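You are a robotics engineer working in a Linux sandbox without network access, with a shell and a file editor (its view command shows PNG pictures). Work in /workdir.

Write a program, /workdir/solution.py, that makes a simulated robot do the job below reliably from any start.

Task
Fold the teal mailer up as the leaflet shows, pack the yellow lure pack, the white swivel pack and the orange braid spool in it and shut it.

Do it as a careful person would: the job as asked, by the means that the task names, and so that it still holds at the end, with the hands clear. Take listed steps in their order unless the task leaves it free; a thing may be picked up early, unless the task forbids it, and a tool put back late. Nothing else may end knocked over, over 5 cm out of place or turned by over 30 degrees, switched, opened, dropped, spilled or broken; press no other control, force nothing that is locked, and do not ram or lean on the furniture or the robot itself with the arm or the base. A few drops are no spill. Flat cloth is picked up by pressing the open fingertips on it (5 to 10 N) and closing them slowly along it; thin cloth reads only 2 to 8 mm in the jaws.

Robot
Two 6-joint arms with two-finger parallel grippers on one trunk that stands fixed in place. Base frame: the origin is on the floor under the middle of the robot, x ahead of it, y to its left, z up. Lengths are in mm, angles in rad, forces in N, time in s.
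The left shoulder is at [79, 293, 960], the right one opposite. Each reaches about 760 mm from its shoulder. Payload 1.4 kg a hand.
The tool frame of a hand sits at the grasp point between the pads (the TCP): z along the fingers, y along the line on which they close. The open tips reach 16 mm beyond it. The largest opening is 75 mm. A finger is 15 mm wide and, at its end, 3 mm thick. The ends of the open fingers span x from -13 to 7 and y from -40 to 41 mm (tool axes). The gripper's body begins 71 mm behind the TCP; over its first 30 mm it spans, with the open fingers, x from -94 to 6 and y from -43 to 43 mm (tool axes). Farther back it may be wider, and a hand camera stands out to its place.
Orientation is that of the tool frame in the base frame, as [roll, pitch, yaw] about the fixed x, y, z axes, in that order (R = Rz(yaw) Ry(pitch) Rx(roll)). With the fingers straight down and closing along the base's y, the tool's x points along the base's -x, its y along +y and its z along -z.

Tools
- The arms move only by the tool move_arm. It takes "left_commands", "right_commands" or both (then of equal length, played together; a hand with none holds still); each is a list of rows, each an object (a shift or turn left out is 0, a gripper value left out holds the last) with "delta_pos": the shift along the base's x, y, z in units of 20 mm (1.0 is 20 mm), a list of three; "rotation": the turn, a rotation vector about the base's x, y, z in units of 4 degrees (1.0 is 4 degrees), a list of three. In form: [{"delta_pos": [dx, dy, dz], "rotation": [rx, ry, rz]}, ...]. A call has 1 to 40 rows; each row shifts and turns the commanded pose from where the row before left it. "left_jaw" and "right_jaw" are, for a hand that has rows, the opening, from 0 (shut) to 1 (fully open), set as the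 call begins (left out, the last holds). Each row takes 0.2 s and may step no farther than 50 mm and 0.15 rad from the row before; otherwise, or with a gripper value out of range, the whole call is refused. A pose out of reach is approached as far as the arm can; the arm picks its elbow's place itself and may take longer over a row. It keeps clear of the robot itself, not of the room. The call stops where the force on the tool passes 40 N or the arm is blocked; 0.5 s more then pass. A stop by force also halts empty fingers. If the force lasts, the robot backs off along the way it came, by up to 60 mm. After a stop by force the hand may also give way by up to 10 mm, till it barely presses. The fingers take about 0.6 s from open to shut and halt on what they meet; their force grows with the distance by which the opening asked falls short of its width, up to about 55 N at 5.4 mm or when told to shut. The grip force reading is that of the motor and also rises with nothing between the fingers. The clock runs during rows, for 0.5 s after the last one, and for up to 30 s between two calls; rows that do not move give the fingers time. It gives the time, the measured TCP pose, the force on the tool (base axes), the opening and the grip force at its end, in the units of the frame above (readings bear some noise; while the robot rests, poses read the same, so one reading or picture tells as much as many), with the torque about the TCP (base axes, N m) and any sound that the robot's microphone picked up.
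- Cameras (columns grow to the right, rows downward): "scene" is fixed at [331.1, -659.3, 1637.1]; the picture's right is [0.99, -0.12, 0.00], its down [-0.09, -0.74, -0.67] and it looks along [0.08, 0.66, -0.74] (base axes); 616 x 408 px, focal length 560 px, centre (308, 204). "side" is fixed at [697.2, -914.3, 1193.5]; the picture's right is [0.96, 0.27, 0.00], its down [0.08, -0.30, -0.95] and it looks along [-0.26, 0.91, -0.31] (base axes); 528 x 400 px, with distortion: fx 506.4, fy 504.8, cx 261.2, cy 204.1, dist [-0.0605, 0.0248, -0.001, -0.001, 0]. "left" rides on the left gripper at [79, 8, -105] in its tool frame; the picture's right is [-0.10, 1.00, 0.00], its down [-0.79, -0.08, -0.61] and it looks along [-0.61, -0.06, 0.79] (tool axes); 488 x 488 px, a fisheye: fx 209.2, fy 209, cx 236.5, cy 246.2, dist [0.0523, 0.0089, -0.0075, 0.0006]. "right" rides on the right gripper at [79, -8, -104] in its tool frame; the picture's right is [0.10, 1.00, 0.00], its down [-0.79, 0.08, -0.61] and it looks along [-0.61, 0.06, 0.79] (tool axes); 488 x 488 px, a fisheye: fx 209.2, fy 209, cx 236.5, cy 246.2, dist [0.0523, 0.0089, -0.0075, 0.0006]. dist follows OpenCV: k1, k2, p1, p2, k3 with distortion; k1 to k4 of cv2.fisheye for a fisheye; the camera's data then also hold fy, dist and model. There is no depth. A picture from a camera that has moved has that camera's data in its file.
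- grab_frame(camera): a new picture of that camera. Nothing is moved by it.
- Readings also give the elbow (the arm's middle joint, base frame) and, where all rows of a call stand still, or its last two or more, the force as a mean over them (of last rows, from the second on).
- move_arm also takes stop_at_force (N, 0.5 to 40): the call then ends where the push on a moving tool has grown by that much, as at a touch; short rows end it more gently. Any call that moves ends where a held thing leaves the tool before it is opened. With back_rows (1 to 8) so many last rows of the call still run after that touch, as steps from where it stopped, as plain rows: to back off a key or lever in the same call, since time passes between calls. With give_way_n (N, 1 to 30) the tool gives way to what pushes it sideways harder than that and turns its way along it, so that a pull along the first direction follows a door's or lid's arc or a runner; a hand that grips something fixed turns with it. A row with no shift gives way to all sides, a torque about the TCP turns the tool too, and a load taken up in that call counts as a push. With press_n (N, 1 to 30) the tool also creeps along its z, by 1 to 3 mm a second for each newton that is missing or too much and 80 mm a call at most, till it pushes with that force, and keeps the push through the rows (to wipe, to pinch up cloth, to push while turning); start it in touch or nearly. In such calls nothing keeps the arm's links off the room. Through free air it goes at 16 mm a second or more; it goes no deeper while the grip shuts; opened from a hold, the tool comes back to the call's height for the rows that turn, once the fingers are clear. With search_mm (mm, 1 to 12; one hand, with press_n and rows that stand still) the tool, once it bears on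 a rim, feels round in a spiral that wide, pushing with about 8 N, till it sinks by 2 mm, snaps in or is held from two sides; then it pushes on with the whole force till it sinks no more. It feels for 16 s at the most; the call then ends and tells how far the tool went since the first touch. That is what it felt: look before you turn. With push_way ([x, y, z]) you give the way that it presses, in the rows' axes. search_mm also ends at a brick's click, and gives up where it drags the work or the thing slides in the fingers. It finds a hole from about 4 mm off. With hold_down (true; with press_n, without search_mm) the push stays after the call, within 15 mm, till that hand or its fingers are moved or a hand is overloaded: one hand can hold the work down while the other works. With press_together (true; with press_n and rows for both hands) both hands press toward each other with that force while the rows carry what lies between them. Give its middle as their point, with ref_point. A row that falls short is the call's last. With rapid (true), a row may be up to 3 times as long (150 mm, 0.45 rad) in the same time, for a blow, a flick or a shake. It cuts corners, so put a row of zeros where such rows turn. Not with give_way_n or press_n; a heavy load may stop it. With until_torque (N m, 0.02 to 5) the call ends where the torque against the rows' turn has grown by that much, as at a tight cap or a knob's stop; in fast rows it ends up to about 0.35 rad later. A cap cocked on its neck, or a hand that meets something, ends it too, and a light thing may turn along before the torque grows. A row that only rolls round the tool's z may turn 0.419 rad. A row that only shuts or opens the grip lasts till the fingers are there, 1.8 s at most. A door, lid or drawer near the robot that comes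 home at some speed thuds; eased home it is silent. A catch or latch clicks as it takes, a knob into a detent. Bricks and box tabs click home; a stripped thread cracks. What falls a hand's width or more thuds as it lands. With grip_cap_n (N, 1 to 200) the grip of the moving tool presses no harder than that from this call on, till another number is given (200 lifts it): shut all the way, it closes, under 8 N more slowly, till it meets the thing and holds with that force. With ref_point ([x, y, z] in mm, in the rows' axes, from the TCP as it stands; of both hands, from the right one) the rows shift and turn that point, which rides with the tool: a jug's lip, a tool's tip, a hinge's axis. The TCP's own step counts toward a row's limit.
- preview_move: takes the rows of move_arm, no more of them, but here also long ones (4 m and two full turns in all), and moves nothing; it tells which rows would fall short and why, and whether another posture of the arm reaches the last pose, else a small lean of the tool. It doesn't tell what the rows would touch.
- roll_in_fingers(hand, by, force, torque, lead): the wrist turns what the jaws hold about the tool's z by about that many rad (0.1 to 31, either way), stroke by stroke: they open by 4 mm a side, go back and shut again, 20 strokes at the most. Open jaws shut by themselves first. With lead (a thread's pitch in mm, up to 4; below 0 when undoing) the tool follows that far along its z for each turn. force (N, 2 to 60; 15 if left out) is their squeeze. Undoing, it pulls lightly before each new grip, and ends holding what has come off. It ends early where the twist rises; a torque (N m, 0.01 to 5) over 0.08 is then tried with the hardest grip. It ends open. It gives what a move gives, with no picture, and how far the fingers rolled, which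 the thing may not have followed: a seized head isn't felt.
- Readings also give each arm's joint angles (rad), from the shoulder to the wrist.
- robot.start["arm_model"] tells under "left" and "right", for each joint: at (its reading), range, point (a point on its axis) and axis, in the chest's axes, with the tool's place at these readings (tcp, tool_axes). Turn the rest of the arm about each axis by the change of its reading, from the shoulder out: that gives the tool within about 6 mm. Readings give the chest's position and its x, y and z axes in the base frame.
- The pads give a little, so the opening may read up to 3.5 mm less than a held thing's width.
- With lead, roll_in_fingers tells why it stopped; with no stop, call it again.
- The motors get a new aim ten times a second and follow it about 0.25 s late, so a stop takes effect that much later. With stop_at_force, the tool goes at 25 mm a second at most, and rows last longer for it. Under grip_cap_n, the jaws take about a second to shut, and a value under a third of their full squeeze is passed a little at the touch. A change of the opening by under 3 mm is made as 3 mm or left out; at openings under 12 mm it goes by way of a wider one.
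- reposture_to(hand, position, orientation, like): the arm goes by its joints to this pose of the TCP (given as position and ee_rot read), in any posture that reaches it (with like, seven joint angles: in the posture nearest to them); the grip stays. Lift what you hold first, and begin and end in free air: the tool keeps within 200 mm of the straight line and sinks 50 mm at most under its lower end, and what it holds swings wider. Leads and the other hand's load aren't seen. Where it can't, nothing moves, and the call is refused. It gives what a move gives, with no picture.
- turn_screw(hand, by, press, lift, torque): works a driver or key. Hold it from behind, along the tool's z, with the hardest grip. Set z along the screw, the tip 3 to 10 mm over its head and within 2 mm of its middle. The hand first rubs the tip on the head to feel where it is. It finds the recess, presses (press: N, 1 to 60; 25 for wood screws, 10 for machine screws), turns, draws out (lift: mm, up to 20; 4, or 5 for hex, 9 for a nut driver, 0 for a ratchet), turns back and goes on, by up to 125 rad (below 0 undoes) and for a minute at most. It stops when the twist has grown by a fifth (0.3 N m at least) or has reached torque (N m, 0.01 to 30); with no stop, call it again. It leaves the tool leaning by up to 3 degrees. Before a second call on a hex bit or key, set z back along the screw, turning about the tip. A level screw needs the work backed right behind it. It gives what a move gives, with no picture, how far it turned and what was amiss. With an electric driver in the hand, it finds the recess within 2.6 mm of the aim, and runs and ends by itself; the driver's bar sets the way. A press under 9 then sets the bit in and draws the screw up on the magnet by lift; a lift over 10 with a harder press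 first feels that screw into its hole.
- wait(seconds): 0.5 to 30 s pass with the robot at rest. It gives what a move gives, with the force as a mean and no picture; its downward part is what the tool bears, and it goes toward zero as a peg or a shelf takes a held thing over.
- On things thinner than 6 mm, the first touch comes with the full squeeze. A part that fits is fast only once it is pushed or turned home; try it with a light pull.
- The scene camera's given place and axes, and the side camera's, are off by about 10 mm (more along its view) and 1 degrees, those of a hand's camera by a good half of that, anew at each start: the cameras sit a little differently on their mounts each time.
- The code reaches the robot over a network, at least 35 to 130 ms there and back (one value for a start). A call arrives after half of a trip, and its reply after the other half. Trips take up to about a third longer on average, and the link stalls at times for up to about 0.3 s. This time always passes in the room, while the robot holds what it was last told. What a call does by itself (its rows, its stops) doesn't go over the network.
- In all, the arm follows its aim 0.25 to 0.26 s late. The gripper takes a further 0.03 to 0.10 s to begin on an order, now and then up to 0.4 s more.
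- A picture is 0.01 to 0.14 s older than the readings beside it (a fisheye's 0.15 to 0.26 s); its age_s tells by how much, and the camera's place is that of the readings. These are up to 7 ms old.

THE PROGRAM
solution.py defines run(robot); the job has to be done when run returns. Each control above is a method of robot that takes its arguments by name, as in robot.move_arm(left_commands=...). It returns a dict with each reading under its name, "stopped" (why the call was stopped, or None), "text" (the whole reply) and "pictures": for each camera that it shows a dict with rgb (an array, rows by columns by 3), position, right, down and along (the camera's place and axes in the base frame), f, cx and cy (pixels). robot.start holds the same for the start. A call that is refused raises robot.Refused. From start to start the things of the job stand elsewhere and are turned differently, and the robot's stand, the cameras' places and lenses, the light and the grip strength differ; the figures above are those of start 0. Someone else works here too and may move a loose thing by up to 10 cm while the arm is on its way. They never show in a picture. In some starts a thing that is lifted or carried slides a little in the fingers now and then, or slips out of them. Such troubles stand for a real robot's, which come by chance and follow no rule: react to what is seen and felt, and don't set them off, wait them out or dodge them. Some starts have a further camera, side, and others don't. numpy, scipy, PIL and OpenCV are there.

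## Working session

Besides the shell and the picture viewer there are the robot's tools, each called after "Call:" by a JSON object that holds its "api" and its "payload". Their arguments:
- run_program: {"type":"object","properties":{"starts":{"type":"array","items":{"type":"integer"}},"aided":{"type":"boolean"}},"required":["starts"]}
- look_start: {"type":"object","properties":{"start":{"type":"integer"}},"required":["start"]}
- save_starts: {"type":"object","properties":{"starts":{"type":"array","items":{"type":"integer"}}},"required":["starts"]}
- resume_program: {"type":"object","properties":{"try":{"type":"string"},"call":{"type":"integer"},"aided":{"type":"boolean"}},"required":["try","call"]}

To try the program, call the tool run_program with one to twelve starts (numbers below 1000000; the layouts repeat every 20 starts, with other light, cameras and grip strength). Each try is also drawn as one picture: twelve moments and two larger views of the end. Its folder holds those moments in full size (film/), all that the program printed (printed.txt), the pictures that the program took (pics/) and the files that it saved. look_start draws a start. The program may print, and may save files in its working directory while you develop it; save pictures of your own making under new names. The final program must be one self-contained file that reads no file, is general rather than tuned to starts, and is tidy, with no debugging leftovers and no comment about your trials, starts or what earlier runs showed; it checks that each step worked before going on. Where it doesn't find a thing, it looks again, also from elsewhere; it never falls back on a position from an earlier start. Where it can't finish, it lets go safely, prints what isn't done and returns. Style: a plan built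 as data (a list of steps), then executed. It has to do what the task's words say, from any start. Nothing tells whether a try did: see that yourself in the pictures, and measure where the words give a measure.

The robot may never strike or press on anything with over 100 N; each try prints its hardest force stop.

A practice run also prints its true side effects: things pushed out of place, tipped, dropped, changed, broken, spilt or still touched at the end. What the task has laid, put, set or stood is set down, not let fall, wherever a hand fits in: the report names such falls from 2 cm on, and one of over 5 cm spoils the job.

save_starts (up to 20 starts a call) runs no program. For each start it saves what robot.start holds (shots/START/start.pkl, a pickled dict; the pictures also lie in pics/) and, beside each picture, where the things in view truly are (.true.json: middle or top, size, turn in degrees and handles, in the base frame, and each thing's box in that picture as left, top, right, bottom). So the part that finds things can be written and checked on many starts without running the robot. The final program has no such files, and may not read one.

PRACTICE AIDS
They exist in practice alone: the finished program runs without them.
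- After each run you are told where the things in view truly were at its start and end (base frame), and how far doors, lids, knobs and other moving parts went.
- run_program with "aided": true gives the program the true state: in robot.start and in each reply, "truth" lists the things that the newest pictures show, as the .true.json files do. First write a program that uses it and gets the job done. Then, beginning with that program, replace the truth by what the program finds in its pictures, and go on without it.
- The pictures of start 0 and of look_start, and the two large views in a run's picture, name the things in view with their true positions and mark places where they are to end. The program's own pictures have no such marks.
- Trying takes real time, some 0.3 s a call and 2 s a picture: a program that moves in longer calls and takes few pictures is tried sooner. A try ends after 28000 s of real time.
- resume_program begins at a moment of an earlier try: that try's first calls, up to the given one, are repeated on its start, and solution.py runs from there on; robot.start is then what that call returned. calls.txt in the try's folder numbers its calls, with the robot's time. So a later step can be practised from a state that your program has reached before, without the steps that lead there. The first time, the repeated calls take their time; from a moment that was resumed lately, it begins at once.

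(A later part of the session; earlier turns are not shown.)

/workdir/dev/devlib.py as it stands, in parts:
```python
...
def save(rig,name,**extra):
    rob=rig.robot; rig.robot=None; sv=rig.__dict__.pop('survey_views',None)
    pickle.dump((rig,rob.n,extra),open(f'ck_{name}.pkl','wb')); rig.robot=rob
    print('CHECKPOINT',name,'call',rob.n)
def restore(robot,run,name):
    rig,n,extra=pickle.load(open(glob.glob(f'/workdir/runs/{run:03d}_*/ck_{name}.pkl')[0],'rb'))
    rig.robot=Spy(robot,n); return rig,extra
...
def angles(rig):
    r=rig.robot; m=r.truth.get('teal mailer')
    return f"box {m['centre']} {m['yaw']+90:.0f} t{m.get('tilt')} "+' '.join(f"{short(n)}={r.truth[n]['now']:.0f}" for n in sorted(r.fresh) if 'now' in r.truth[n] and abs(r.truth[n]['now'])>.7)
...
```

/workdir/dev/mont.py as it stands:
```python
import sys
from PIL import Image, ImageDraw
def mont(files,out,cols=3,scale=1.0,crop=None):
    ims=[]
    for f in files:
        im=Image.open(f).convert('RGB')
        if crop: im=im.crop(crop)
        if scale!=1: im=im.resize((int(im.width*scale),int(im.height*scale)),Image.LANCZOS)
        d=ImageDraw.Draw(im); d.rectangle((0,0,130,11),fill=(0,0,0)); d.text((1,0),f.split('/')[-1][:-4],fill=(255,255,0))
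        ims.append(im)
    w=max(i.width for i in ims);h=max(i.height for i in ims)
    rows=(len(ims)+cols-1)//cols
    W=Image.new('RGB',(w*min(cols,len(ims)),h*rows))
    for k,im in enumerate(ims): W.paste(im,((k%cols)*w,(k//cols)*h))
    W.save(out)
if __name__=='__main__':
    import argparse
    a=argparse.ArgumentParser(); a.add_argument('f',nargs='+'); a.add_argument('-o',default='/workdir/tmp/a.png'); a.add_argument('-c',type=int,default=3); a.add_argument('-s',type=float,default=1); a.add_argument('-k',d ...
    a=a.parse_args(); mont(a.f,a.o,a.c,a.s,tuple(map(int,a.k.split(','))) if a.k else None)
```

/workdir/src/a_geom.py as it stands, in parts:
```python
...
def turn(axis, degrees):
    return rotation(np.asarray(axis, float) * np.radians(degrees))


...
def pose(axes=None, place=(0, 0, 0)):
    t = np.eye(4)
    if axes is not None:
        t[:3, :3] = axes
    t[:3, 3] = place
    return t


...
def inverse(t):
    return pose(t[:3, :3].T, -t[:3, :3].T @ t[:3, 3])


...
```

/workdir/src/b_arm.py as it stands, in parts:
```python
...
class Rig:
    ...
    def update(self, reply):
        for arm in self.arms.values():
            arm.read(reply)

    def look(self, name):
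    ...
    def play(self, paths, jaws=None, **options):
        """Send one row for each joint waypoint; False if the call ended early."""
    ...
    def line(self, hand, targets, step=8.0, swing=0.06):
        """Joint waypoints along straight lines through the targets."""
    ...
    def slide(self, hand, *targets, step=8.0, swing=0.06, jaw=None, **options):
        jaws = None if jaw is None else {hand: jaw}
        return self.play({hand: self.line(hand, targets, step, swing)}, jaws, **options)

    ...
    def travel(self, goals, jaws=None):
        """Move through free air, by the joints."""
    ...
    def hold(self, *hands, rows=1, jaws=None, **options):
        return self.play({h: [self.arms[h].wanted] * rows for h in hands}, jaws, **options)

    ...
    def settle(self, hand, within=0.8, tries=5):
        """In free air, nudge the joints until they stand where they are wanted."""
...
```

Call:
{"api": "resume_program", "payload": {"try": "007_start8", "call": 71, "aided": true}}

```text
start 8: the program ran to its end; ended at 156 s after 33 calls; force stops 0; side effects: order is still touched; picture: runs/011_start8/film.png
truly, at the start (base frame, mm): teal mailer middle [347.0, 160.0, 741.0], turned -90.0 degrees; yellow lure pack middle [494.0, -191.0, 762.0], turned -89.0 degrees; teal mailer inside top [351.0, 160.0, 743.0], turned -90.0 degrees; white swivel pack middle [354.0, -203.0, 761.0], turned -89.0 degrees; orange braid spool middle [426.0, -172.0, 761.0], turned -89.0 degrees; teal mailer right inner wall middle [348.0, -27.0, 741.0], turned to 0.0 degrees (shut 90.0, open 0.0); teal mailer front wall middle [264.0, 160.0, 741.0], turned to 0.0 degrees (shut 90.0, open 0.0); teal mailer right wall top middle [348.0, 5.0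, 741.0], turned to 0.0 degrees (shut 90.0, open 0.0); order board middle [426.0, -192.0, 746.0], turned -89.0 degrees; teal mailer right front ear middle [266.0, 46.0, 741.0], turned to -0.0 degrees (shut 90.0, open 0.0); teal mailer right outer wall middle [348.0, 37.0, 741.0], turned to -0.0 degrees (shut 90.0, open 0.0); teal mailer back wall middle [430.0, 160.0, 741.0], turned to -0.0 degrees (shut 90.0, open 0.0); teal mailer left front ear middle [265.0, 273.0, 741.0], turned to -0.0 degrees (shut 90.0, open 0.0); teal mailer left outer wall middle [347.0, 282.0, 741.0], turned to -0.0 degrees (shut 90.0, open 0.0); teal mailer right back ear middle [429.0, 47.0, 741.0], turned to 0.0 degrees (shut 90.0, open 0.0); teal mailer left wall top middle [346.0, 315.0, 741.0], turned to 0.0 degrees (shut 90.0, open 0.0)
truly, at the end (base frame, mm): teal mailer middle [387.0, 163.0, 741.0], turned -92.0 degrees; yellow lure pack middle [494.0, -191.0, 762.0], turned -89.0 degrees; teal mailer inside top [391.0, 163.0, 743.0], turned -92.0 degrees; white swivel pack middle [354.0, -203.0, 761.0], turned -89.0 degrees; orange braid spool middle [426.0, -172.0, 761.0], turned -89.0 degrees; teal mailer right outer wall middle [383.0, 41.0, 742.0], turned to 0.0 degrees (shut 90.0, open 0.0); teal mailer right back ear middle [465.0, 47.0, 742.0], turned to 0.1 degrees (shut 90.0, open 0.0); teal mailer front wall middle [304.0, 166.0, 742.0], turned to 1.2 degrees (shut 90.0, open 0.0); teal mailer right wall top middle [382.0, 9.0, 742.0], turned to -0.0 degrees (shut 90.0, open 0.0); teal mailer left front ear middle [309.0, 280.0, 742.0], turned to 0.0 degrees (shut 90.0, open 0.0); teal mailer back wall middle [470.0, 161.0, 741.0], turned to 0.0 degrees (shut 90.0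, open 0.0); teal mailer right inner wall middle [381.0, -23.0, 742.0], turned to -0.0 degrees (shut 90.0, open 0.0); teal mailer right front ear middle [301.0, 53.0, 742.0], turned to 0.1 degrees (shut 90.0, open 0.0); teal mailer left outer wall middle [391.0, 286.0, 742.0], turned to 0.0 degrees (shut 90.0, open 0.0); teal mailer right lid wing middle [548.0, 55.0, 742.0], turned to 0.0 degrees (shut 90.0, open 0.0); teal mailer left wall top middle [392.0, 318.0, 742.0], turned to -0.0 degrees (shut 90.0, open 0.0)
truly, parts that move: teal mailer right inner wall turns from 90 (shut) to 0 (open) degrees: 0 at the start, 0 to 0 on the way, -0 at the end; teal mailer front wall turns from 90 (shut) to 0 (open) degrees: 0 at the start, 0 to 1.2 on the way, 1.2 at the end; teal mailer right wall top turns from 90 (shut) to 0 (open) degrees: 0 at the start, 0 to 0 on the way, -0 at the end; teal mailer right front ear turns from 90 (shut) to 0 (open) degrees: -0 at the start, -0 to 0.1 on the way, 0.1 at the end; teal mailer right outer wall turns from 90 (shut) to 0 (open) degrees: -0 at the start, -0 to -0 on the way, 0 at the end; teal mailer back wall turns from 90 (shut) to 0 (open) degrees: -0 at the start, -0 to 0.1 on the way, 0 at the end; teal mailer left front ear turns from 90 (shut) to 0 (open) degrees: -0 at the start, -0 to -0 on the way, 0 at the end; teal mailer left outer wall turns from 90 (shut) to 0 (open) degrees: -0 at the start, -0 to -0 on the way, 0 at the end
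[382.0, 162.0, 742.0] -90.0
hold [-0.6 -0.5  9.7]
above [-121.5   60.     8.2] [-0.9  0.8 -0.7] box [382.0, 162.0, 741.0] 0 t0 
down [-125.7   62.1   -0.3] [-1.2  0.1  6.6] box [382.0, 162.0, 741.0] 0 t0 
-118 [-124.5   61.9   -0. ] [-4.5  0.2  5.2] box [382.0, 162.0, 741.0] 0 t0 
-114.5 [-123.8   61.7    0.1] [-5.  -1.1  4.9] box [382.0, 162.0, 741.0] 0 t0 
push [-109.8   61.     0.4] [-2.8  1.8  1.5] box [384.0, 163.0, 741.0] -1 t0 
0 [-108.5   62.5    1.1] [-2.1  1.4 -1.7] box [385.0, 163.0, 742.0] -1 t0 F=1
5 [-85.7  50.6  11.9] [ 0.3  0.7 -0.4] box [387.0, 163.0, 741.0] -2 t0 F=1
10 [-83.2  49.5  14.5] [ 0.2  0.2 -1.5] box [387.0, 163.0, 741.0] -2 t0 F=1
20 [-79.6  48.6  25.6] [-1.2 -0.8 -1.2] box [387.0, 163.0, 741.0] -2 t0 F=1
30 [-76.3  49.8  34.2] [-0.8 -1.3 -0.5] box [387.0, 163.0, 741.0] -2 t0 F=1
45 [-66.   49.8  47.4] [-0.6  0.2 -1.5] box [387.0, 163.0, 741.0] -2 t0 F=1
```

```bash
cd /workdir; cat > solution.py <<'E'
import sys; sys.path.insert(0,'/workdir/dev')
from devlib import *
def run(robot):
    rig,ex=restore(robot,7,'cal'); B=ex['B']; B=B@pose(place=[0,0,-1.5])
    def T(p,along,cam): return B@pose(aim(along,cam),p)
    L=rig.arms['left']; Rr=rig.arms['right']
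    def pr(*a): print(*a,(inverse(B)@L.tip())[:3,3],L.force,angles(rig))
    al=[0,.6,-1]
    rig.travel({'right':T([0,0,60],al,-Y)},{'right':0})
    rig.slide('right',T([0,0,10],al,-Y)); rig.settle('right'); rig.slide('right',T([0,0,-6],al,-Y)); rig.push['right']=np.array([6,0,-4.]); rig.slide('right',T([35,0,2],al,-Y)); rig.push['right']=np.zeros(3); rig.slide('right',T([35,0,30],al,-Y))
    rig.look('right'); m=rig.robot.truth['teal mailer']; print(m['centre'],m['yaw'])
    B=pose(turn(Z,m['yaw']+90),[*m['centre'][:2],740])
    rig.slide('right',T([35,-45,30],al,-Y),T([35,-45,10],al,-Y)); rig.settle('right'); rig.slide('right',T([35,-45,2],al,-Y))
    for f in (5,10,20): rig.push['right']=np.array([0,0,-f*1.]); rig.hold('right'); print('hold',Rr.force,(inverse(B)@Rr.tip())[:3,3])
    v=50
    rig.travel({'left':T([-119,v,60],-Z,Y)},{'left':0}); rig.slide('left',T([-119,v,8],-Z,Y)); rig.settle('left'); rig.look('left'); pr('above')
    save(rig,'above',B=B)
    rig.slide('left',T([-119,v,0],-Z,Y),step=4); pr('down')
    for f in (2,4,6,8):
        rig.push['left']=np.array([f,0,-1.]); rig.push['right'][0]=-f*.7; rig.play({'left':rig.line('left',[T([-114.5,v,0],-Z,Y)]),'right':[Rr.wanted]}); pr(f)
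    rig.push['left']=np.array([8,0,0.])
    def arc(a,r,off=0):
        a=np.radians(a); return T([-54-r*np.cos(a)+off,v,r*np.sin(a)],-Z,Y)
    for a in (0,3,6,10,20,30,45):
        rig.push['left']=8*np.array([np.cos(np.radians(a)),0,-np.sin(np.radians(a))])*(1-a/60)
        rig.slide('left',arc(a,58,-2.5),step=4); pr(a)
    if rig.robot.truth['front wall']['now']<10: return
    rig.push['left']=np.array([0,0,0.]); rig.push['right'][0]=0; rig.hold('right')
    last=45
    for goal in (60,90,110,130,150):
        rig.slide('left',*[arc(a,45,-4) for a in range(last,goal+1,5)],step=4); pr('at',goal)
        rig.look('left')
        last=max(10,goal-80)
        rig.slide('left',*[arc(a,48,-10) for a in range(goal,last-1,-10)],step=8); print('  off',angles(rig))
        rig.update(rig.robot.wait(seconds=5)); print('  5s',angles(rig))
    rig.update(rig.robot.wait(seconds=30)); print('  30s',angles(rig))
    rig.update(rig.robot.wait(seconds=30)); print('  60s',angles(rig))
E
```

```text
(no output)
```

Call:
{"api": "resume_program", "payload": {"try": "007_start8", "call": 71, "aided": true}}

```text
start 8: the program ran to its end; ended at 161 s after 39 calls; force stops 0; side effects: order is still touched; picture: runs/012_start8/film.png
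truly, at the start (base frame, mm): teal mailer middle [347.0, 160.0, 741.0], turned -90.0 degrees; yellow lure pack middle [494.0, -191.0, 762.0], turned -89.0 degrees; teal mailer inside top [351.0, 160.0, 743.0], turned -90.0 degrees; white swivel pack middle [354.0, -203.0, 761.0], turned -89.0 degrees; orange braid spool middle [426.0, -172.0, 761.0], turned -89.0 degrees; teal mailer right inner wall middle [348.0, -27.0, 741.0], turned to 0.0 degrees (shut 90.0, open 0.0); teal mailer front wall middle [264.0, 160.0, 741.0], turned to 0.0 degrees (shut 90.0, open 0.0); teal mailer right wall top middle [348.0, 5.0, 741.0], turned to 0.0 degrees (shut 90.0, open 0.0); order board middle [426.0, -192.0, 746.0], turned -89.0 degrees; teal mailer right front ear middle [266.0, 46.0, 741.0], turned to -0.0 degrees (shut 90.0, open 0.0); teal mailer right outer wall middle [348.0, 37.0, 741.0], turned to -0.0 degrees (shut 90.0, open 0.0); teal mailer back wall middle [430.0, 160.0, 741.0], turned to -0.0 degrees (shut 90.0, open 0.0); teal mailer left front ear middle [265.0, 273.0, 741.0], turned to -0.0 degrees (shut 90.0, open 0.0); teal mailer left outer wall middle [347.0, 282.0, 741.0], turned to -0.0 degrees (shut 90.0, open 0.0); teal mailer right back ear middle [429.0, 47.0, 741.0], turned to 0.0 degrees (shut 90.0, open 0.0); teal mailer left wall top middle [346.0, 315.0, 741.0], turned to 0.0 degrees (shut 90.0, open 0.0)
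truly, at the end (base frame, mm): teal mailer middle [398.0, 164.0, 741.0], turned -104.0 degrees; yellow lure pack middle [494.0, -191.0, 762.0], turned -89.0 degrees; teal mailer inside top [402.0, 163.0, 743.0], turned -104.0 degrees; white swivel pack middle [354.0, -203.0, 761.0], turned -89.0 degrees; orange braid spool middle [426.0, -172.0, 761.0], turned -89.0 degrees; teal mailer front wall middle [318.0, 184.0, 742.0], turned to 0.0 degrees (shut 90.0, open 0.0); teal mailer right outer wall middle [369.0, 45.0, 742.0], turned to 0.0 degrees (shut 90.0, open 0.0); teal mailer back wall middle [479.0, 144.0, 741.0], turned to 0.0 degrees (shut 90.0, open 0.0); teal mailer right back ear middle [450.0, 34.0, 742.0], turned to 0.1 degrees (shut 90.0, open 0.0); teal mailer right wall top middle [361.0, 14.0, 742.0], turned to 0.0 degrees (shut 90.0, open 0.0); teal mailer left front ear middle [347.0, 294.0, 742.0], turned to 0.0 degrees (shut 90.0, open 0.0); teal mailer right front ear middle [292.0, 73.0, 742.0], turned to 0.0 degrees (shut 90.0, open 0.0); teal mailer right inner wall middle [353.0, -17.0, 742.0], turned to 0.0 degrees (shut 90.0, open 0.0); teal mailer left outer wall middle [428.0, 283.0, 742.0], turned to 0.0 degrees (shut 90.0, open 0.0); teal mailer lid middle [558.0, 124.0, 742.0], turned to 0.0 degrees (shut 90.0, open 0.0); teal mailer right lid wing middle [534.0, 24.0, 742.0], turned to 0.1 degrees (shut 90.0, open 0.0)
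truly, parts that move: teal mailer right inner wall turns from 90 (shut) to 0 (open) degrees: 0 at the start, 0 to 0 on the way, 0 at the end; teal mailer front wall turns from 90 (shut) to 0 (open) degrees: 0 at the start, 0 to 1.3 on the way, 0 at the end; teal mailer right wall top turns from 90 (shut) to 0 (open) degrees: 0 at the start, 0 to 0 on the way, 0 at the end; teal mailer right front ear turns from 90 (shut) to 0 (open) degrees: -0 at the start, -0 to -0 on the way, 0 at the end; teal mailer right outer wall turns from 90 (shut) to 0 (open) degrees: -0 at the start, -0 to 0.1 on the way, 0 at the end; teal mailer back wall turns from 90 (shut) to 0 (open) degrees: -0 at the start, -0 to -0 on the way, 0 at the end; teal mailer left front ear turns from 90 (shut) to 0 (open) degrees: -0 at the start, -0 to -0 on the way, 0 at the end; teal mailer left outer wall turns from 90 (shut) to 0 (open) degrees: -0 at the start, -0 to -0 on the way, 0 at the end
[379.0, 161.0, 741.0] -90.0
hold [ 0.8 -1.1 12.1] [ 36.  -45.4   4.3]
hold [ 0.1 -0.7 13.8] [ 36.3 -46.2   2.9]
hold [-0.5 -0.6 23.1] [ 34.  -49.9  -1. ]
above [-118.7   50.4    7.9] [-0.8  0.6 -1.2] box [379.0, 161.0, 741.0] 0 t0 
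CHECKPOINT above call 98
down [-121.1   51.4    0. ] [-0.1 -0.3  2.1] box [379.0, 161.0, 741.0] 0 t0 
2 [-113.2   49.2    0.8] [-3.5  0.8  2.4] box [379.0, 161.0, 741.0] 0 t0 
The arm was stopped: stopped in row 1 (right hand): the arm was blocked (hand on something outside); the commanded pose is now the measured one
4 [-114.    49.4    0.7] [ 0.3 -0.1  0.6] box [379.0, 161.0, 741.0] 0 t0 
6 [-104.9   54.1    2.3] [-3.3  2.8  0.5] box [384.0, 162.0, 741.0] -2 t0 F=1
8 [-83.   44.5   2.7] [-2.8  2.  -0.3] box [403.0, 163.0, 741.0] -13 t0 
0 [-81.8  44.4   3.1] [-4.   2.   0.3] box [403.0, 163.0, 741.0] -13 t0 
3 [-56.1  31.   15.6] [-0.1  0.  -0.6] box [402.0, 164.0, 741.0] -14 t0 
6 [-54.   30.   18.5] [ 0.3 -0.5 -3.1] box [401.0, 164.0, 741.0] -14 t0 
10 [-59.9  34.1  19.7] [-0.4 -0.2 -1.8] box [400.0, 164.0, 741.0] -14 t0 
20 [-67.7  40.6  26.4] [-1.  -0.6 -1.3] box [399.0, 164.0, 741.0] -14 t0 
30 [-77.9  45.   32.1] [-0.4  0.2 -1.7] box [399.0, 164.0, 741.0] -14 t0 
45 [-84.2  50.2  42.2] [-0.8 -0.9 -1.6] box [398.0, 164.0, 741.0] -14 t0
```

```bash
cd /workdir; cat > solution.py <<'E'
import sys; sys.path.insert(0,'/workdir/dev')
from devlib import *
def run(robot):
    rig,ex=restore(robot,12,'above'); B=ex['B']
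    def T(p,along,cam): return B@pose(aim(along,cam),p)
    L=rig.arms['left']; Rr=rig.arms['right']
    def pr(*a): print(*a,(inverse(B)@L.tip())[:3,3],L.width,L.force,angles(rig))
    print('gap right',gap(Rr.commanded,Rr.reading)[:3])
    rig.push['right']=np.zeros(3); rig.slide('right',T([35,-45,60],[0,.6,-1],-Y),T([35,-145,100],[0,.6,-1],-Y))
    v=35
    def H(a,w=75,p=(-41,v,3)):
        ax=turn(Y,a)@aim(-Z,Y); return B@pose(ax,np.array(p)+turn(Y,a)@[-w/2,0,0])
    rig.slide('left',T([-119,50,20],-Z,Y)); rig.slide('left',pose(place=[0,0,10])@H(-2.3),jaw=75); rig.settle('left'); rig.slide('left',H(-2.3)); pr('down')
    rig.push['left']=np.array([0,0,-12.]); rig.hold('left'); pr('press'); rig.look('left')
    rig.hold('left',rows=5,jaws={'left':0},grip_cap_n=5); pr('grip'); print(rig.robot.last['left_grasp_force']); rig.look('left')
    for a in (0,3,6,10,15,20,30,40):
        rig.slide('left',H(a,L.width)); pr(a)
        if a in (6,20,40): rig.look('left')
E
```

```text
(no output)
```

Call:
{"api": "resume_program", "payload": {"try": "012_start8", "call": 98, "aided": true}}

```text
start 8: the program ran to its end; ended at 179 s after 24 calls; force stops 1, the hardest at 40 N; side effects: order is still touched; picture: runs/013_start8/film.png
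truly, at the start (base frame, mm): teal mailer middle [347.0, 160.0, 741.0], turned -90.0 degrees; yellow lure pack middle [494.0, -191.0, 762.0], turned -89.0 degrees; teal mailer inside top [351.0, 160.0, 743.0], turned -90.0 degrees; white swivel pack middle [354.0, -203.0, 761.0], turned -89.0 degrees; orange braid spool middle [426.0, -172.0, 761.0], turned -89.0 degrees; teal mailer right inner wall middle [348.0, -27.0, 741.0], turned to 0.0 degrees (shut 90.0, open 0.0); teal mailer front wall middle [264.0, 160.0, 741.0], turned to 0.0 degrees (shut 90.0, open 0.0); teal mailer right wall top middle [348.0, 5.0, 741.0], turned to 0.0 degrees (shut 90.0, open 0.0); order board middle [426.0, -192.0, 746.0], turned -89.0 degrees; teal mailer right front ear middle [266.0, 46.0, 741.0], turned to -0.0 degrees (shut 90.0, open 0.0); teal mailer right outer wall middle [348.0, 37.0, 741.0], turned to -0.0 degrees (shut 90.0, open 0.0); teal mailer back wall middle [430.0, 160.0, 741.0], turned to -0.0 degrees (shut 90.0, open 0.0); teal mailer left front ear middle [265.0, 273.0, 741.0], turned to -0.0 degrees (shut 90.0, open 0.0); teal mailer left outer wall middle [347.0, 282.0, 741.0], turned to -0.0 degrees (shut 90.0, open 0.0); teal mailer right back ear middle [429.0, 47.0, 741.0], turned to 0.0 degrees (shut 90.0, open 0.0); teal mailer left wall top middle [346.0, 315.0, 741.0], turned to 0.0 degrees (shut 90.0, open 0.0)
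truly, at the end (base frame, mm): teal mailer middle [377.0, 161.0, 741.0], turned -90.0 degrees; yellow lure pack middle [494.0, -191.0, 762.0], turned -89.0 degrees; teal mailer inside top [381.0, 161.0, 743.0], turned -90.0 degrees; white swivel pack middle [354.0, -203.0, 761.0], turned -89.0 degrees; orange braid spool middle [426.0, -172.0, 761.0], turned -89.0 degrees; teal mailer front wall middle [295.0, 161.0, 742.0], turned to 0.1 degrees (shut 90.0, open 0.0); teal mailer left outer wall middle [377.0, 284.0, 742.0], turned to 0.0 degrees (shut 90.0, open 0.0); teal mailer left front ear middle [295.0, 274.0, 742.0], turned to 0.0 degrees (shut 90.0, open 0.0); teal mailer back wall middle [460.0, 162.0, 742.0], turned to -0.0 degrees (shut 90.0, open 0.0); teal mailer right wall top middle [378.0, 6.0, 742.0], turned to 0.0 degrees (shut 90.0, open 0.0); teal mailer right outer wall middle [378.0, 39.0, 742.0], turned to 0.0 degrees (shut 90.0, open 0.0); teal mailer left wall top middle [377.0, 316.0, 742.0], turned to -0.0 degrees (shut 90.0, open 0.0); teal mailer right inner wall middle [378.0, -26.0, 742.0], turned to 0.0 degrees (shut 90.0, open 0.0); teal mailer right back ear middle [460.0, 48.0, 742.0], turned to 0.1 degrees (shut 90.0, open 0.0); teal mailer left back ear middle [458.0, 275.0, 742.0], turned to 0.0 degrees (shut 90.0, open 0.0); teal mailer left inner wall middle [376.0, 348.0, 742.0], turned to -0.0 degrees (shut 90.0, open 0.0)
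truly, parts that move: teal mailer right inner wall turns from 90 (shut) to 0 (open) degrees: 0 at the start, 0 to 0 on the way, 0 at the end; teal mailer front wall turns from 90 (shut) to 0 (open) degrees: 0 at the start, 0 to 14.7 on the way, 0.1 at the end; teal mailer right wall top turns from 90 (shut) to 0 (open) degrees: 0 at the start, 0 to 0 on the way, 0 at the end; teal mailer right front ear turns from 90 (shut) to 0 (open) degrees: -0 at the start, -0 to -0 on the way, 0 at the end; teal mailer right outer wall turns from 90 (shut) to 0 (open) degrees: -0 at the start, -0 to 0.1 on the way, 0 at the end; teal mailer back wall turns from 90 (shut) to 0 (open) degrees: -0 at the start, -0 to -0 on the way, -0 at the end; teal mailer left front ear turns from 90 (shut) to 0 (open) degrees: -0 at the start, -0 to -0 on the way, 0 at the end; teal mailer left outer wall turns from 90 (shut) to 0 (open) degrees: -0 at the start, -0 to 0.1 on the way, 0 at the end
gap right [54.6 72.5 88. ]
down [-78.9  34.8   2.1] 74.9 [ 0.3 -0.4  0.6] box [378.0, 161.0, 742.0] 0 t0 
press [-78.6  33.5   0.9] 74.5 [ 1.1 -0.4 14.6] box [378.0, 161.0, 742.0] 0 t0 
grip [-80.5  34.    0.4] 67.6 [-0.7 -0.7 16.2] box [377.0, 161.0, 741.0] 1 t0 
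7.6
0 [-79.9  33.7   2.2] 67.6 [-4.3 -0.9 13.1] box [377.0, 161.0, 741.0] 1 t0 F=4
3 [-79.6  34.    3.9] 67.6 [-4.9 -0.6 12.8] box [377.0, 161.0, 741.0] 1 t0 F=7
6 [-78.4  33.6   5.6] 67.3 [-4.5  1.1 12.4] box [377.0, 161.0, 741.0] 1 t0 F=10
10 [-78.1  33.7   7.7] 67.3 [-4.5  0.2 12.4] box [377.0, 161.0, 741.0] 1 t0 F=15
15 [-66.3  31.5   6.3] 36.1 [-0.3  0.6  7.4] box [374.0, 161.0, 741.0] 1 t0 
20 [-59.3  31.4   4.7] 19.4 [-2.9  0.4  9.4] box [372.0, 160.0, 741.0] 1 t0 
The arm was stopped: stopped in row 3 (left hand): the force on the tool passed its limit at 40 N (the readings are from after the stop); the commanded pose is now the measured one
30 [-54.4  32.    3.4] 0.0 [ 2.3 -2.   3.6] box [371.0, 160.0, 741.0] 1 t0 
40 [-39.9  33.5   4.1] 0.0 [-3.2  0.2  1. ] box [377.0, 161.0, 741.0] 0 t0
```

```bash
cd /workdir; ls runs/013_start8/pics/*.png; python3 dev/mont.py $(ls runs/013_start8/pics/*left.png | head -4) -c 2 -s 2 -k 90,120,400,330
```

```text
runs/013_start8/pics/122_left.png
runs/013_start8/pics/135_left.png
runs/013_start8/pics/137_left.png
runs/013_start8/pics/142_left.png
runs/013_start8/pics/146_left.png
runs/013_start8/pics/149_left.png
```

View /workdir/tmp/a.png

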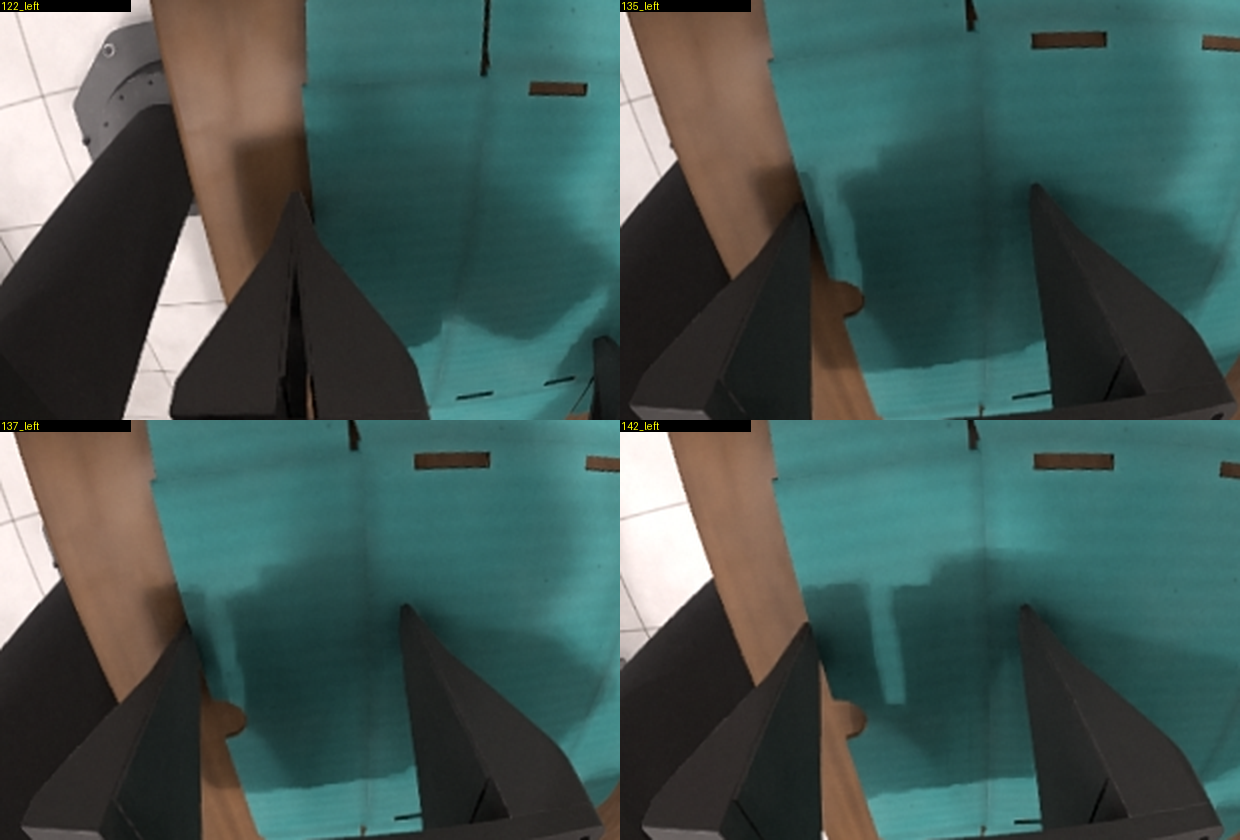

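```bash
cd /workdir; cat > solution.py <<'E'
import sys; sys.path.insert(0,'/workdir/dev')
from devlib import *
def run(robot):
    rig,ex=restore(robot,12,'above'); B=ex['B']
    def T(p,along,cam): return B@pose(aim(along,cam),p)
    L=rig.arms['left']; Rr=rig.arms['right']
    def pr(*a): print(*a,(inverse(B)@L.tip())[:3,3],L.force,angles(rig)[28:])
    rig.slide('left',T([-119,50,70],-Z,Y),step=20)
    rig.travel({'left':T([0,223,50],-Z,-X)},{'left':0}); rig.slide('left',T([0,223,8],-Z,-X)); rig.settle('left'); rig.look('left')
    rig.slide('left',T([0,223,-1],-Z,-X),step=4); pr()
    rig.slide('left',T([0,212,-1],-Z,-X),T([0,200,-1],-Z,-X),step=4); pr()
    def arc(a,r,off=0):
        a=np.radians(a); return T([0,93.2+r*np.cos(a)+off,r*np.sin(a)],-Z,-X)
    for a in (5,10,15,20,25,30,35,40,45,50):
        rig.slide('left',arc(a,107-a*.1),step=4); pr(a)
    save(rig,'up',B=B)
    rig.look('left')
    for v,z in ((165,60),(155,50),(145,45),(130,45),(115,45),(105,45),(98,45),(105,45),(115,45),(130,45),(145,45),(160,45),(200,45)):
        rig.slide('left',T([0,v,z],-Z,-X),step=4); pr(v,z)
    rig.look('left'); pr()
    rig.update(rig.robot.wait(seconds=30)); pr('30s')
E
```

```text
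(no output)
```

Call:
{"api": "resume_program", "payload": {"try": "012_start8", "call": 98, "aided": true}}

```text
start 8: the program ran to its end; ended at 221 s after 34 calls; force stops 0; side effects: order is still touched; picture: runs/014_start8/film.png
truly, at the start (base frame, mm): teal mailer middle [347.0, 160.0, 741.0], turned -90.0 degrees; yellow lure pack middle [494.0, -191.0, 762.0], turned -89.0 degrees; teal mailer inside top [351.0, 160.0, 743.0], turned -90.0 degrees; white swivel pack middle [354.0, -203.0, 761.0], turned -89.0 degrees; orange braid spool middle [426.0, -172.0, 761.0], turned -89.0 degrees; teal mailer right inner wall middle [348.0, -27.0, 741.0], turned to 0.0 degrees (shut 90.0, open 0.0); teal mailer front wall middle [264.0, 160.0, 741.0], turned to 0.0 degrees (shut 90.0, open 0.0); teal mailer right wall top middle [348.0, 5.0, 741.0], turned to 0.0 degrees (shut 90.0, open 0.0); order board middle [426.0, -192.0, 746.0], turned -89.0 degrees; teal mailer right front ear middle [266.0, 46.0, 741.0], turned to -0.0 degrees (shut 90.0, open 0.0); teal mailer right outer wall middle [348.0, 37.0, 741.0], turned to -0.0 degrees (shut 90.0, open 0.0); teal mailer back wall middle [430.0, 160.0, 741.0], turned to -0.0 degrees (shut 90.0, open 0.0); teal mailer left front ear middle [265.0, 273.0, 741.0], turned to -0.0 degrees (shut 90.0, open 0.0); teal mailer left outer wall middle [347.0, 282.0, 741.0], turned to -0.0 degrees (shut 90.0, open 0.0); teal mailer right back ear middle [429.0, 47.0, 741.0], turned to 0.0 degrees (shut 90.0, open 0.0); teal mailer left wall top middle [346.0, 315.0, 741.0], turned to 0.0 degrees (shut 90.0, open 0.0)
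truly, at the end (base frame, mm): teal mailer middle [379.0, 161.0, 741.0], turned -90.0 degrees; yellow lure pack middle [494.0, -191.0, 762.0], turned -89.0 degrees; teal mailer inside top [383.0, 161.0, 743.0], turned -90.0 degrees; white swivel pack middle [354.0, -203.0, 761.0], turned -89.0 degrees; orange braid spool middle [426.0, -172.0, 761.0], turned -89.0 degrees; teal mailer left inner wall middle [377.0, 348.0, 742.0], turned to -0.5 degrees (shut 90.0, open 0.0); teal mailer back wall middle [462.0, 162.0, 741.0], turned to 0.0 degrees (shut 90.0, open 0.0); teal mailer left wall top middle [378.0, 316.0, 742.0], turned to -0.5 degrees (shut 90.0, open 0.0); teal mailer right back ear middle [461.0, 48.0, 742.0], turned to 0.1 degrees (shut 90.0, open 0.0); teal mailer right outer wall middle [380.0, 39.0, 742.0], turned to 0.1 degrees (shut 90.0, open 0.0); teal mailer left outer wall middle [378.0, 284.0, 742.0], turned to 0.6 degrees (shut 90.0, open 0.0); teal mailer right wall top middle [380.0, 7.0, 742.0], turned to 0.0 degrees (shut 90.0, open 0.0); teal mailer front wall middle [296.0, 161.0, 742.0], turned to 0.1 degrees (shut 90.0, open 0.0); teal mailer left back ear middle [460.0, 276.0, 742.0], turned to 0.0 degrees (shut 90.0, open 0.0); teal mailer right front ear middle [298.0, 47.0, 742.0], turned to 0.0 degrees (shut 90.0, open 0.0); teal mailer left front ear middle [296.0, 274.0, 742.0], turned to -0.0 degrees (shut 90.0, open 0.0)
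truly, parts that move: teal mailer right inner wall turns from 90 (shut) to 0 (open) degrees: 0 at the start, 0 to 0 on the way, 0 at the end; teal mailer front wall turns from 90 (shut) to 0 (open) degrees: 0 at the start, 0 to 0.1 on the way, 0.1 at the end; teal mailer right wall top turns from 90 (shut) to 0 (open) degrees: 0 at the start, 0 to 0 on the way, 0 at the end; teal mailer right front ear turns from 90 (shut) to 0 (open) degrees: -0 at the start, -0 to -0 on the way, 0 at the end; teal mailer right outer wall turns from 90 (shut) to 0 (open) degrees: -0 at the start, -0 to 0.1 on the way, 0.1 at the end; teal mailer back wall turns from 90 (shut) to 0 (open) degrees: -0 at the start, -0 to -0 on the way, 0 at the end; teal mailer left front ear turns from 90 (shut) to 0 (open) degrees: -0 at the start, -0 to -0 on the way, -0 at the end; teal mailer left outer wall turns from 90 (shut) to 0 (open) degrees: -0 at the start, -0 to 9 on the way, 0.6 at the end
[ -1.  223.1  -0.4] [1.1 0.6 1.6] t0 
[  1.4 214.1  -0.7] [ 1.5  5.  -0.8] t0 
5 [  0.4 213.7   8.8] [-0.4  4.8 -0.5] t0 LIW=2 LOW=2 LWT=2
10 [  0.7 212.3  17.8] [ 0.9  3.9 -0.7] t0 LIW=4 LOW=5 LWT=4
15 [  1.  209.7  27.4] [-1.3  4.5  0.4] t0 LIW=6 LOW=7 LWT=7
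20 [  0.9 207.2  36.7] [-0.3  4.5 -1. ] t0 LIW=9 LOW=9 LWT=10
25 [ -1.6 187.9  42.6] [-0.1  0.  -2. ] t0 
30 [ -1.3 183.7  51. ] [-0.7 -0.4 -1.7] t0 
35 [ -1.4 178.3  58.2] [-0.4  0.5 -1.1] t0 
40 [ -2.4 172.4  65. ] [ 0.2  0.7 -2.3] t0 
45 [ -2.1 166.6  71.9] [-0.6  0.1 -1.6] t0 
50 [ -2.2 158.8  76.7] [ 0.4  0.1 -1.2] t0 
CHECKPOINT up call 116
165 60 [ -0.9 165.4  60.8] [ 0.  -0.6  0.9] t0 
155 50 [ -1.  155.2  50.8] [-0.2  0.1  0.9] t0 
145 45 [ -1.7 145.3  45.6] [-0.6  0.2  1. ] t0 
130 45 [ -2.1 129.3  43.8] [-0.3  0.6  0.3] t0 
115 45 [  0.4 115.1  45.3] [-1.9  0.9  0.2] t0 
105 45 [ -0.6 105.8  45.4] [-1.7  0.7  0.5] t0 
98 45 [-2.5 98.  45.6] [-2.8  0.   0.2] t0 
105 45 [ -3.5 104.7  45. ] [ 0.7  0.6 -0.2] t0 
115 45 [ -3.8 113.4  44.5] [ 0.3 -0.7 -1.3] t0 
130 45 [ -1.2 129.5  44.2] [ 2.  -0.4 -0.5] t0 
145 45 [ -2. 144.  44.] [ 1.9 -0.5  0.1] t0 
160 45 [ -1.  158.4  45. ] [-0.9  0.7  1.2] t0 
200 45 [ -1.5 199.8  45.6] [-2.1 -1.6 -0.1] t0 
[ -1.5 199.8  45.6] [-2.1 -1.6 -0.1] t0 
30s [  0.1 201.2  45.4] [-1.1  0.3  1.1] t0
```

```bash
cd /workdir; cat > solution.py <<'E'
import sys; sys.path.insert(0,'/workdir/dev')
from devlib import *
def run(robot):
    rig,ex=restore(robot,12,'above'); B=ex['B']
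    def T(p,along,cam): return B@pose(aim(along,cam),p)
    L=rig.arms['left']; Rr=rig.arms['right']
    def pr(*a): print(*a,(inverse(B)@L.tip())[:3,3],L.force,angles(rig)[28:])
    rig.slide('left',T([-119,50,70],-Z,Y),step=20); u=-80
    rig.travel({'left':T([u,147,50],-Z,X)},{'left':0}); rig.slide('left',T([u,147,8],-Z,X)); rig.settle('left'); rig.look('left')
    rig.slide('left',T([u,147,-1],-Z,X),step=4); pr()
    rig.slide('left',T([u,136,-1],-Z,X),T([u,126,-1],-Z,X),step=4); pr()
    def arc(a,r,off=0):
        a=np.radians(a); return T([u,89.8+r*np.cos(a)+off,r*np.sin(a)],-Z,X)
    for a in (5,10,15,20,25,30,35,40,45,50,60):
        rig.slide('left',arc(a,38+a*.1),step=4); pr(a)
    save(rig,'up',B=B)
    rig.look('left'); pr()
    rig.update(rig.robot.wait(seconds=30)); pr('30s')
E
```

```text
(no output)
```

Call:
{"api": "resume_program", "payload": {"try": "012_start8", "call": 98, "aided": true}}

```text
start 8: the program crashed; ended at 150 s after 1 calls; force stops 0; side effects: order is still touched; picture: runs/015_start8/film.png
truly, at the start (base frame, mm): teal mailer middle [347.0, 160.0, 741.0], turned -90.0 degrees; yellow lure pack middle [494.0, -191.0, 762.0], turned -89.0 degrees; teal mailer inside top [351.0, 160.0, 743.0], turned -90.0 degrees; white swivel pack middle [354.0, -203.0, 761.0], turned -89.0 degrees; orange braid spool middle [426.0, -172.0, 761.0], turned -89.0 degrees; teal mailer right inner wall middle [348.0, -27.0, 741.0], turned to 0.0 degrees (shut 90.0, open 0.0); teal mailer front wall middle [264.0, 160.0, 741.0], turned to 0.0 degrees (shut 90.0, open 0.0); teal mailer right wall top middle [348.0, 5.0, 741.0], turned to 0.0 degrees (shut 90.0, open 0.0); order board middle [426.0, -192.0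, 746.0], turned -89.0 degrees; teal mailer right front ear middle [266.0, 46.0, 741.0], turned to -0.0 degrees (shut 90.0, open 0.0); teal mailer right outer wall middle [348.0, 37.0, 741.0], turned to -0.0 degrees (shut 90.0, open 0.0); teal mailer back wall middle [430.0, 160.0, 741.0], turned to -0.0 degrees (shut 90.0, open 0.0); teal mailer left front ear middle [265.0, 273.0, 741.0], turned to -0.0 degrees (shut 90.0, open 0.0); teal mailer left outer wall middle [347.0, 282.0, 741.0], turned to -0.0 degrees (shut 90.0, open 0.0); teal mailer right back ear middle [429.0, 47.0, 741.0], turned to 0.0 degrees (shut 90.0, open 0.0); teal mailer left wall top middle [346.0, 315.0, 741.0], turned to 0.0 degrees (shut 90.0, open 0.0)
truly, at the end (base frame, mm): teal mailer middle [379.0, 161.0, 741.0], turned -90.0 degrees; yellow lure pack middle [494.0, -191.0, 762.0], turned -89.0 degrees; teal mailer inside top [383.0, 161.0, 743.0], turned -90.0 degrees; white swivel pack middle [354.0, -203.0, 761.0], turned -89.0 degrees; orange braid spool middle [426.0, -172.0, 761.0], turned -89.0 degrees; teal mailer back wall middle [462.0, 162.0, 741.0], turned to 0.0 degrees (shut 90.0, open 0.0); teal mailer right back ear middle [461.0, 48.0, 742.0], turned to 0.1 degrees (shut 90.0, open 0.0); teal mailer right outer wall middle [380.0, 39.0, 741.0], turned to 0.0 degrees (shut 90.0, open 0.0); teal mailer front wall middle [296.0, 161.0, 742.0], turned to 0.1 degrees (shut 90.0, open 0.0); teal mailer left front ear middle [296.0, 274.0, 742.0], turned to 0.0 degrees (shut 90.0, open 0.0); teal mailer right wall top middle [380.0, 6.0, 742.0], turned to 0.0 degrees (shut 90.0, open 0.0); teal mailer right front ear middle [298.0, 47.0, 742.0], turned to 0.0 degrees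 (shut 90.0, open 0.0); teal mailer lid middle [543.0, 163.0, 742.0], turned to 0.0 degrees (shut 90.0, open 0.0); teal mailer right lid wing middle [545.0, 59.0, 742.0], turned to 0.0 degrees (shut 90.0, open 0.0); teal mailer right inner wall middle [380.0, -25.0, 742.0], turned to 0.0 degrees (shut 90.0, open 0.0); teal mailer left outer wall middle [378.0, 284.0, 742.0], turned to 0.0 degrees (shut 90.0, open 0.0)
truly, parts that move: teal mailer right inner wall turns from 90 (shut) to 0 (open) degrees: 0 at the start, 0 to 0 on the way, 0 at the end; teal mailer front wall turns from 90 (shut) to 0 (open) degrees: 0 at the start, 0 to 0.1 on the way, 0.1 at the end; teal mailer right wall top turns from 90 (shut) to 0 (open) degrees: 0 at the start, 0 to 0 on the way, 0 at the end; teal mailer right front ear turns from 90 (shut) to 0 (open) degrees: -0 at the start, -0 to -0 on the way, 0 at the end; teal mailer right outer wall turns from 90 (shut) to 0 (open) degrees: -0 at the start, -0 to -0 on the way, 0 at the end; teal mailer back wall turns from 90 (shut) to 0 (open) degrees: -0 at the start, -0 to -0 on the way, 0 at the end; teal mailer left front ear turns from 90 (shut) to 0 (open) degrees: -0 at the start, -0 to -0 on the way, 0 at the end; teal mailer left outer wall turns from 90 (shut) to 0 (open) degrees: -0 at the start, -0 to -0 on the way, 0 at the end
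Traceback (most recent call last):
  File "solution.py", line 9, in run
    rig.travel({'left':T([u,147,50],-Z,X)},{'left':0}); rig.slide('left',T([u,147,8],-Z,X)); rig.settle('left'); rig.look('left')
    ~~~~~~~~~~^^^^^^^^^^^^^^^^^^^^^^^^^^^^^^^^^^^^^^^^
  File "/workdir/src/b_arm.py", line 221, in travel
    raise Trouble(f"the {h} hand cannot reach {goal[:3, 3].round()}")
a_geom.Trouble: the left hand cannot reach [299. 308. 790.]
```

```bash
cd /workdir; sed -i 's/u=-80/u=80/; s/-Z,X)/-Z,-X)/g' solution.py
```

```text
(no output)
```

Call:
{"api": "resume_program", "payload": {"try": "012_start8", "call": 98, "aided": true}}

```text
start 8: the program ran to its end; ended at 202 s after 24 calls; force stops 0; side effects: order is still touched; picture: runs/016_start8/film.png
truly, at the start (base frame, mm): teal mailer middle [347.0, 160.0, 741.0], turned -90.0 degrees; yellow lure pack middle [494.0, -191.0, 762.0], turned -89.0 degrees; teal mailer inside top [351.0, 160.0, 743.0], turned -90.0 degrees; white swivel pack middle [354.0, -203.0, 761.0], turned -89.0 degrees; orange braid spool middle [426.0, -172.0, 761.0], turned -89.0 degrees; teal mailer right inner wall middle [348.0, -27.0, 741.0], turned to 0.0 degrees (shut 90.0, open 0.0); teal mailer front wall middle [264.0, 160.0, 741.0], turned to 0.0 degrees (shut 90.0, open 0.0); teal mailer right wall top middle [348.0, 5.0, 741.0], turned to 0.0 degrees (shut 90.0, open 0.0); order board middle [426.0, -192.0, 746.0], turned -89.0 degrees; teal mailer right front ear middle [266.0, 46.0, 741.0], turned to -0.0 degrees (shut 90.0, open 0.0); teal mailer right outer wall middle [348.0, 37.0, 741.0], turned to -0.0 degrees (shut 90.0, open 0.0); teal mailer back wall middle [430.0, 160.0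, 741.0], turned to -0.0 degrees (shut 90.0, open 0.0); teal mailer left front ear middle [265.0, 273.0, 741.0], turned to -0.0 degrees (shut 90.0, open 0.0); teal mailer left outer wall middle [347.0, 282.0, 741.0], turned to -0.0 degrees (shut 90.0, open 0.0); teal mailer right back ear middle [429.0, 47.0, 741.0], turned to 0.0 degrees (shut 90.0, open 0.0); teal mailer left wall top middle [346.0, 315.0, 741.0], turned to 0.0 degrees (shut 90.0, open 0.0)
truly, at the end (base frame, mm): teal mailer middle [379.0, 161.0, 741.0], turned -90.0 degrees; yellow lure pack middle [494.0, -191.0, 762.0], turned -89.0 degrees; teal mailer inside top [383.0, 161.0, 743.0], turned -90.0 degrees; white swivel pack middle [354.0, -203.0, 761.0], turned -89.0 degrees; orange braid spool middle [426.0, -172.0, 761.0], turned -89.0 degrees; teal mailer left back ear middle [460.0, 276.0, 742.0], turned to 0.1 degrees (shut 90.0, open 0.0); teal mailer back wall middle [462.0, 162.0, 741.0], turned to 0.0 degrees (shut 90.0, open 0.0); teal mailer right back ear middle [461.0, 48.0, 742.0], turned to 0.1 degrees (shut 90.0, open 0.0); teal mailer right outer wall middle [380.0, 39.0, 742.0], turned to 0.0 degrees (shut 90.0, open 0.0); teal mailer left outer wall middle [378.0, 284.0, 742.0], turned to 0.0 degrees (shut 90.0, open 0.0); teal mailer left lid wing middle [543.0, 266.0, 742.0], turned to 0.0 degrees (shut 90.0, open 0.0); teal mailer left wall top middle [378.0, 316.0, 742.0], turned to 0.0 degrees (shut 90.0, open 0.0); teal mailer right wall top middle [380.0, 7.0, 742.0], turned to 0.0 degrees (shut 90.0, open 0.0); teal mailer left inner wall middle [377.0, 348.0, 742.0], turned to -0.0 degrees (shut 90.0, open 0.0); teal mailer front wall middle [296.0, 161.0,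 742.0], turned to 0.1 degrees (shut 90.0, open 0.0); teal mailer right front ear middle [298.0, 47.0, 742.0], turned to 0.0 degrees (shut 90.0, open 0.0)
truly, parts that move: teal mailer right inner wall turns from 90 (shut) to 0 (open) degrees: 0 at the start, 0 to 0 on the way, 0 at the end; teal mailer front wall turns from 90 (shut) to 0 (open) degrees: 0 at the start, 0 to 0.1 on the way, 0.1 at the end; teal mailer right wall top turns from 90 (shut) to 0 (open) degrees: 0 at the start, 0 to 0 on the way, 0 at the end; teal mailer right front ear turns from 90 (shut) to 0 (open) degrees: -0 at the start, -0 to -0 on the way, 0 at the end; teal mailer right outer wall turns from 90 (shut) to 0 (open) degrees: -0 at the start, -0 to -0 on the way, 0 at the end; teal mailer back wall turns from 90 (shut) to 0 (open) degrees: -0 at the start, -0 to -0 on the way, 0 at the end; teal mailer left front ear turns from 90 (shut) to 0 (open) degrees: -0 at the start, -0 to -0 on the way, 0 at the end; teal mailer left outer wall turns from 90 (shut) to 0 (open) degrees: -0 at the start, -0 to -0 on the way, 0 at the end
[ 79.8 147.1  -0.8] [0.  0.1 0.9] t0 
[ 80.  140.7  -0.8] [-1.3  3.4  1.6] t0 
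5 [ 78.9 139.5   0.5] [ 0.5  0.6 -1.3] t0 LBE=2
10 [ 79.2 139.3   4.3] [-1.1  1.1 -1.5] t0 LBE=5
15 [ 79.  139.4   6.4] [ 0.5  1.  -1.4] t0 LBE=8
20 [ 78.  133.   12.2] [ 0.6 -0.5 -1.5] t0 
25 [ 79.4 130.   16.1] [1.1 0.2 0.1] t0 
30 [ 77.2 129.1  18.1] [ 0.2  0.6 -1.7] t0 
35 [ 78.6 127.2  22.5] [ 0.3  0.4 -1. ] t0 
40 [ 77.8 126.7  25.1] [-0.5  0.4 -1.3] t0 
45 [ 77.6 122.9  27.2] [ 0.   0.2 -1.5] t0 
50 [ 77.8 120.4  30. ] [-0.1  1.2 -2. ] t0 
60 [ 77.7 114.7  35.9] [-0.6  0.8 -0.6] t0 
CHECKPOINT up call 120
[ 77.7 114.7  35.9] [-0.6  0.8 -0.6] t0 
30s [ 79.4 113.3  39.8] [-0.3 -0.1 -1.1] t0
```

```bash
cd /workdir; cat > solution.py <<'E'
import sys; sys.path.insert(0,'/workdir/dev')
from devlib import *
def run(robot):
    rig,ex=restore(robot,12,'above'); B=ex['B']
    def T(p,along,cam): return B@pose(aim(along,cam),p)
    L=rig.arms['left']; Rr=rig.arms['right']
    def pr(*a): print(*a,(inverse(B)@L.tip())[:3,3],L.force,angles(rig)[28:])
    rig.slide('left',T([-119,50,70],-Z,Y),step=20); u=78
    rig.travel({'left':T([u,147,50],-Z,-X)},{'left':0}); rig.slide('left',T([u,147,8],-Z,-X)); rig.settle('left'); rig.look('left')
    rig.slide('left',T([u,147,-1],-Z,-X),step=4); pr()
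    rig.push['left']=np.array([0,-2.,-1]); rig.slide('left',T([u,141,0],-Z,-X),step=4); pr()
    rig.push['left']=np.array([0,-5.,-1]); rig.hold('left'); pr()
    def arc(a,r,tilt=0):
        a=np.radians(a); return B@pose(turn(X,tilt)@aim(-Z,-X),[u,89.8+r*np.cos(a),r*np.sin(a)])
    for a in (3,6,10,15,20,25,30,35,40,45,50,60):
        rig.push['left']=-5*np.array([0,np.cos(np.radians(a-10)),np.sin(np.radians(a-10))]) if a>10 else np.array([0,-5.,0])
        rig.slide('left',arc(a,51),step=4); pr(a)
    save(rig,'up',B=B)
    rig.push['left']=np.zeros(3); rig.slide('left',arc(60,50),arc(50,90)); 
    rig.look('left'); pr()
    rig.update(rig.robot.wait(seconds=30)); pr('30s')
E
```

```text
(no output)
```

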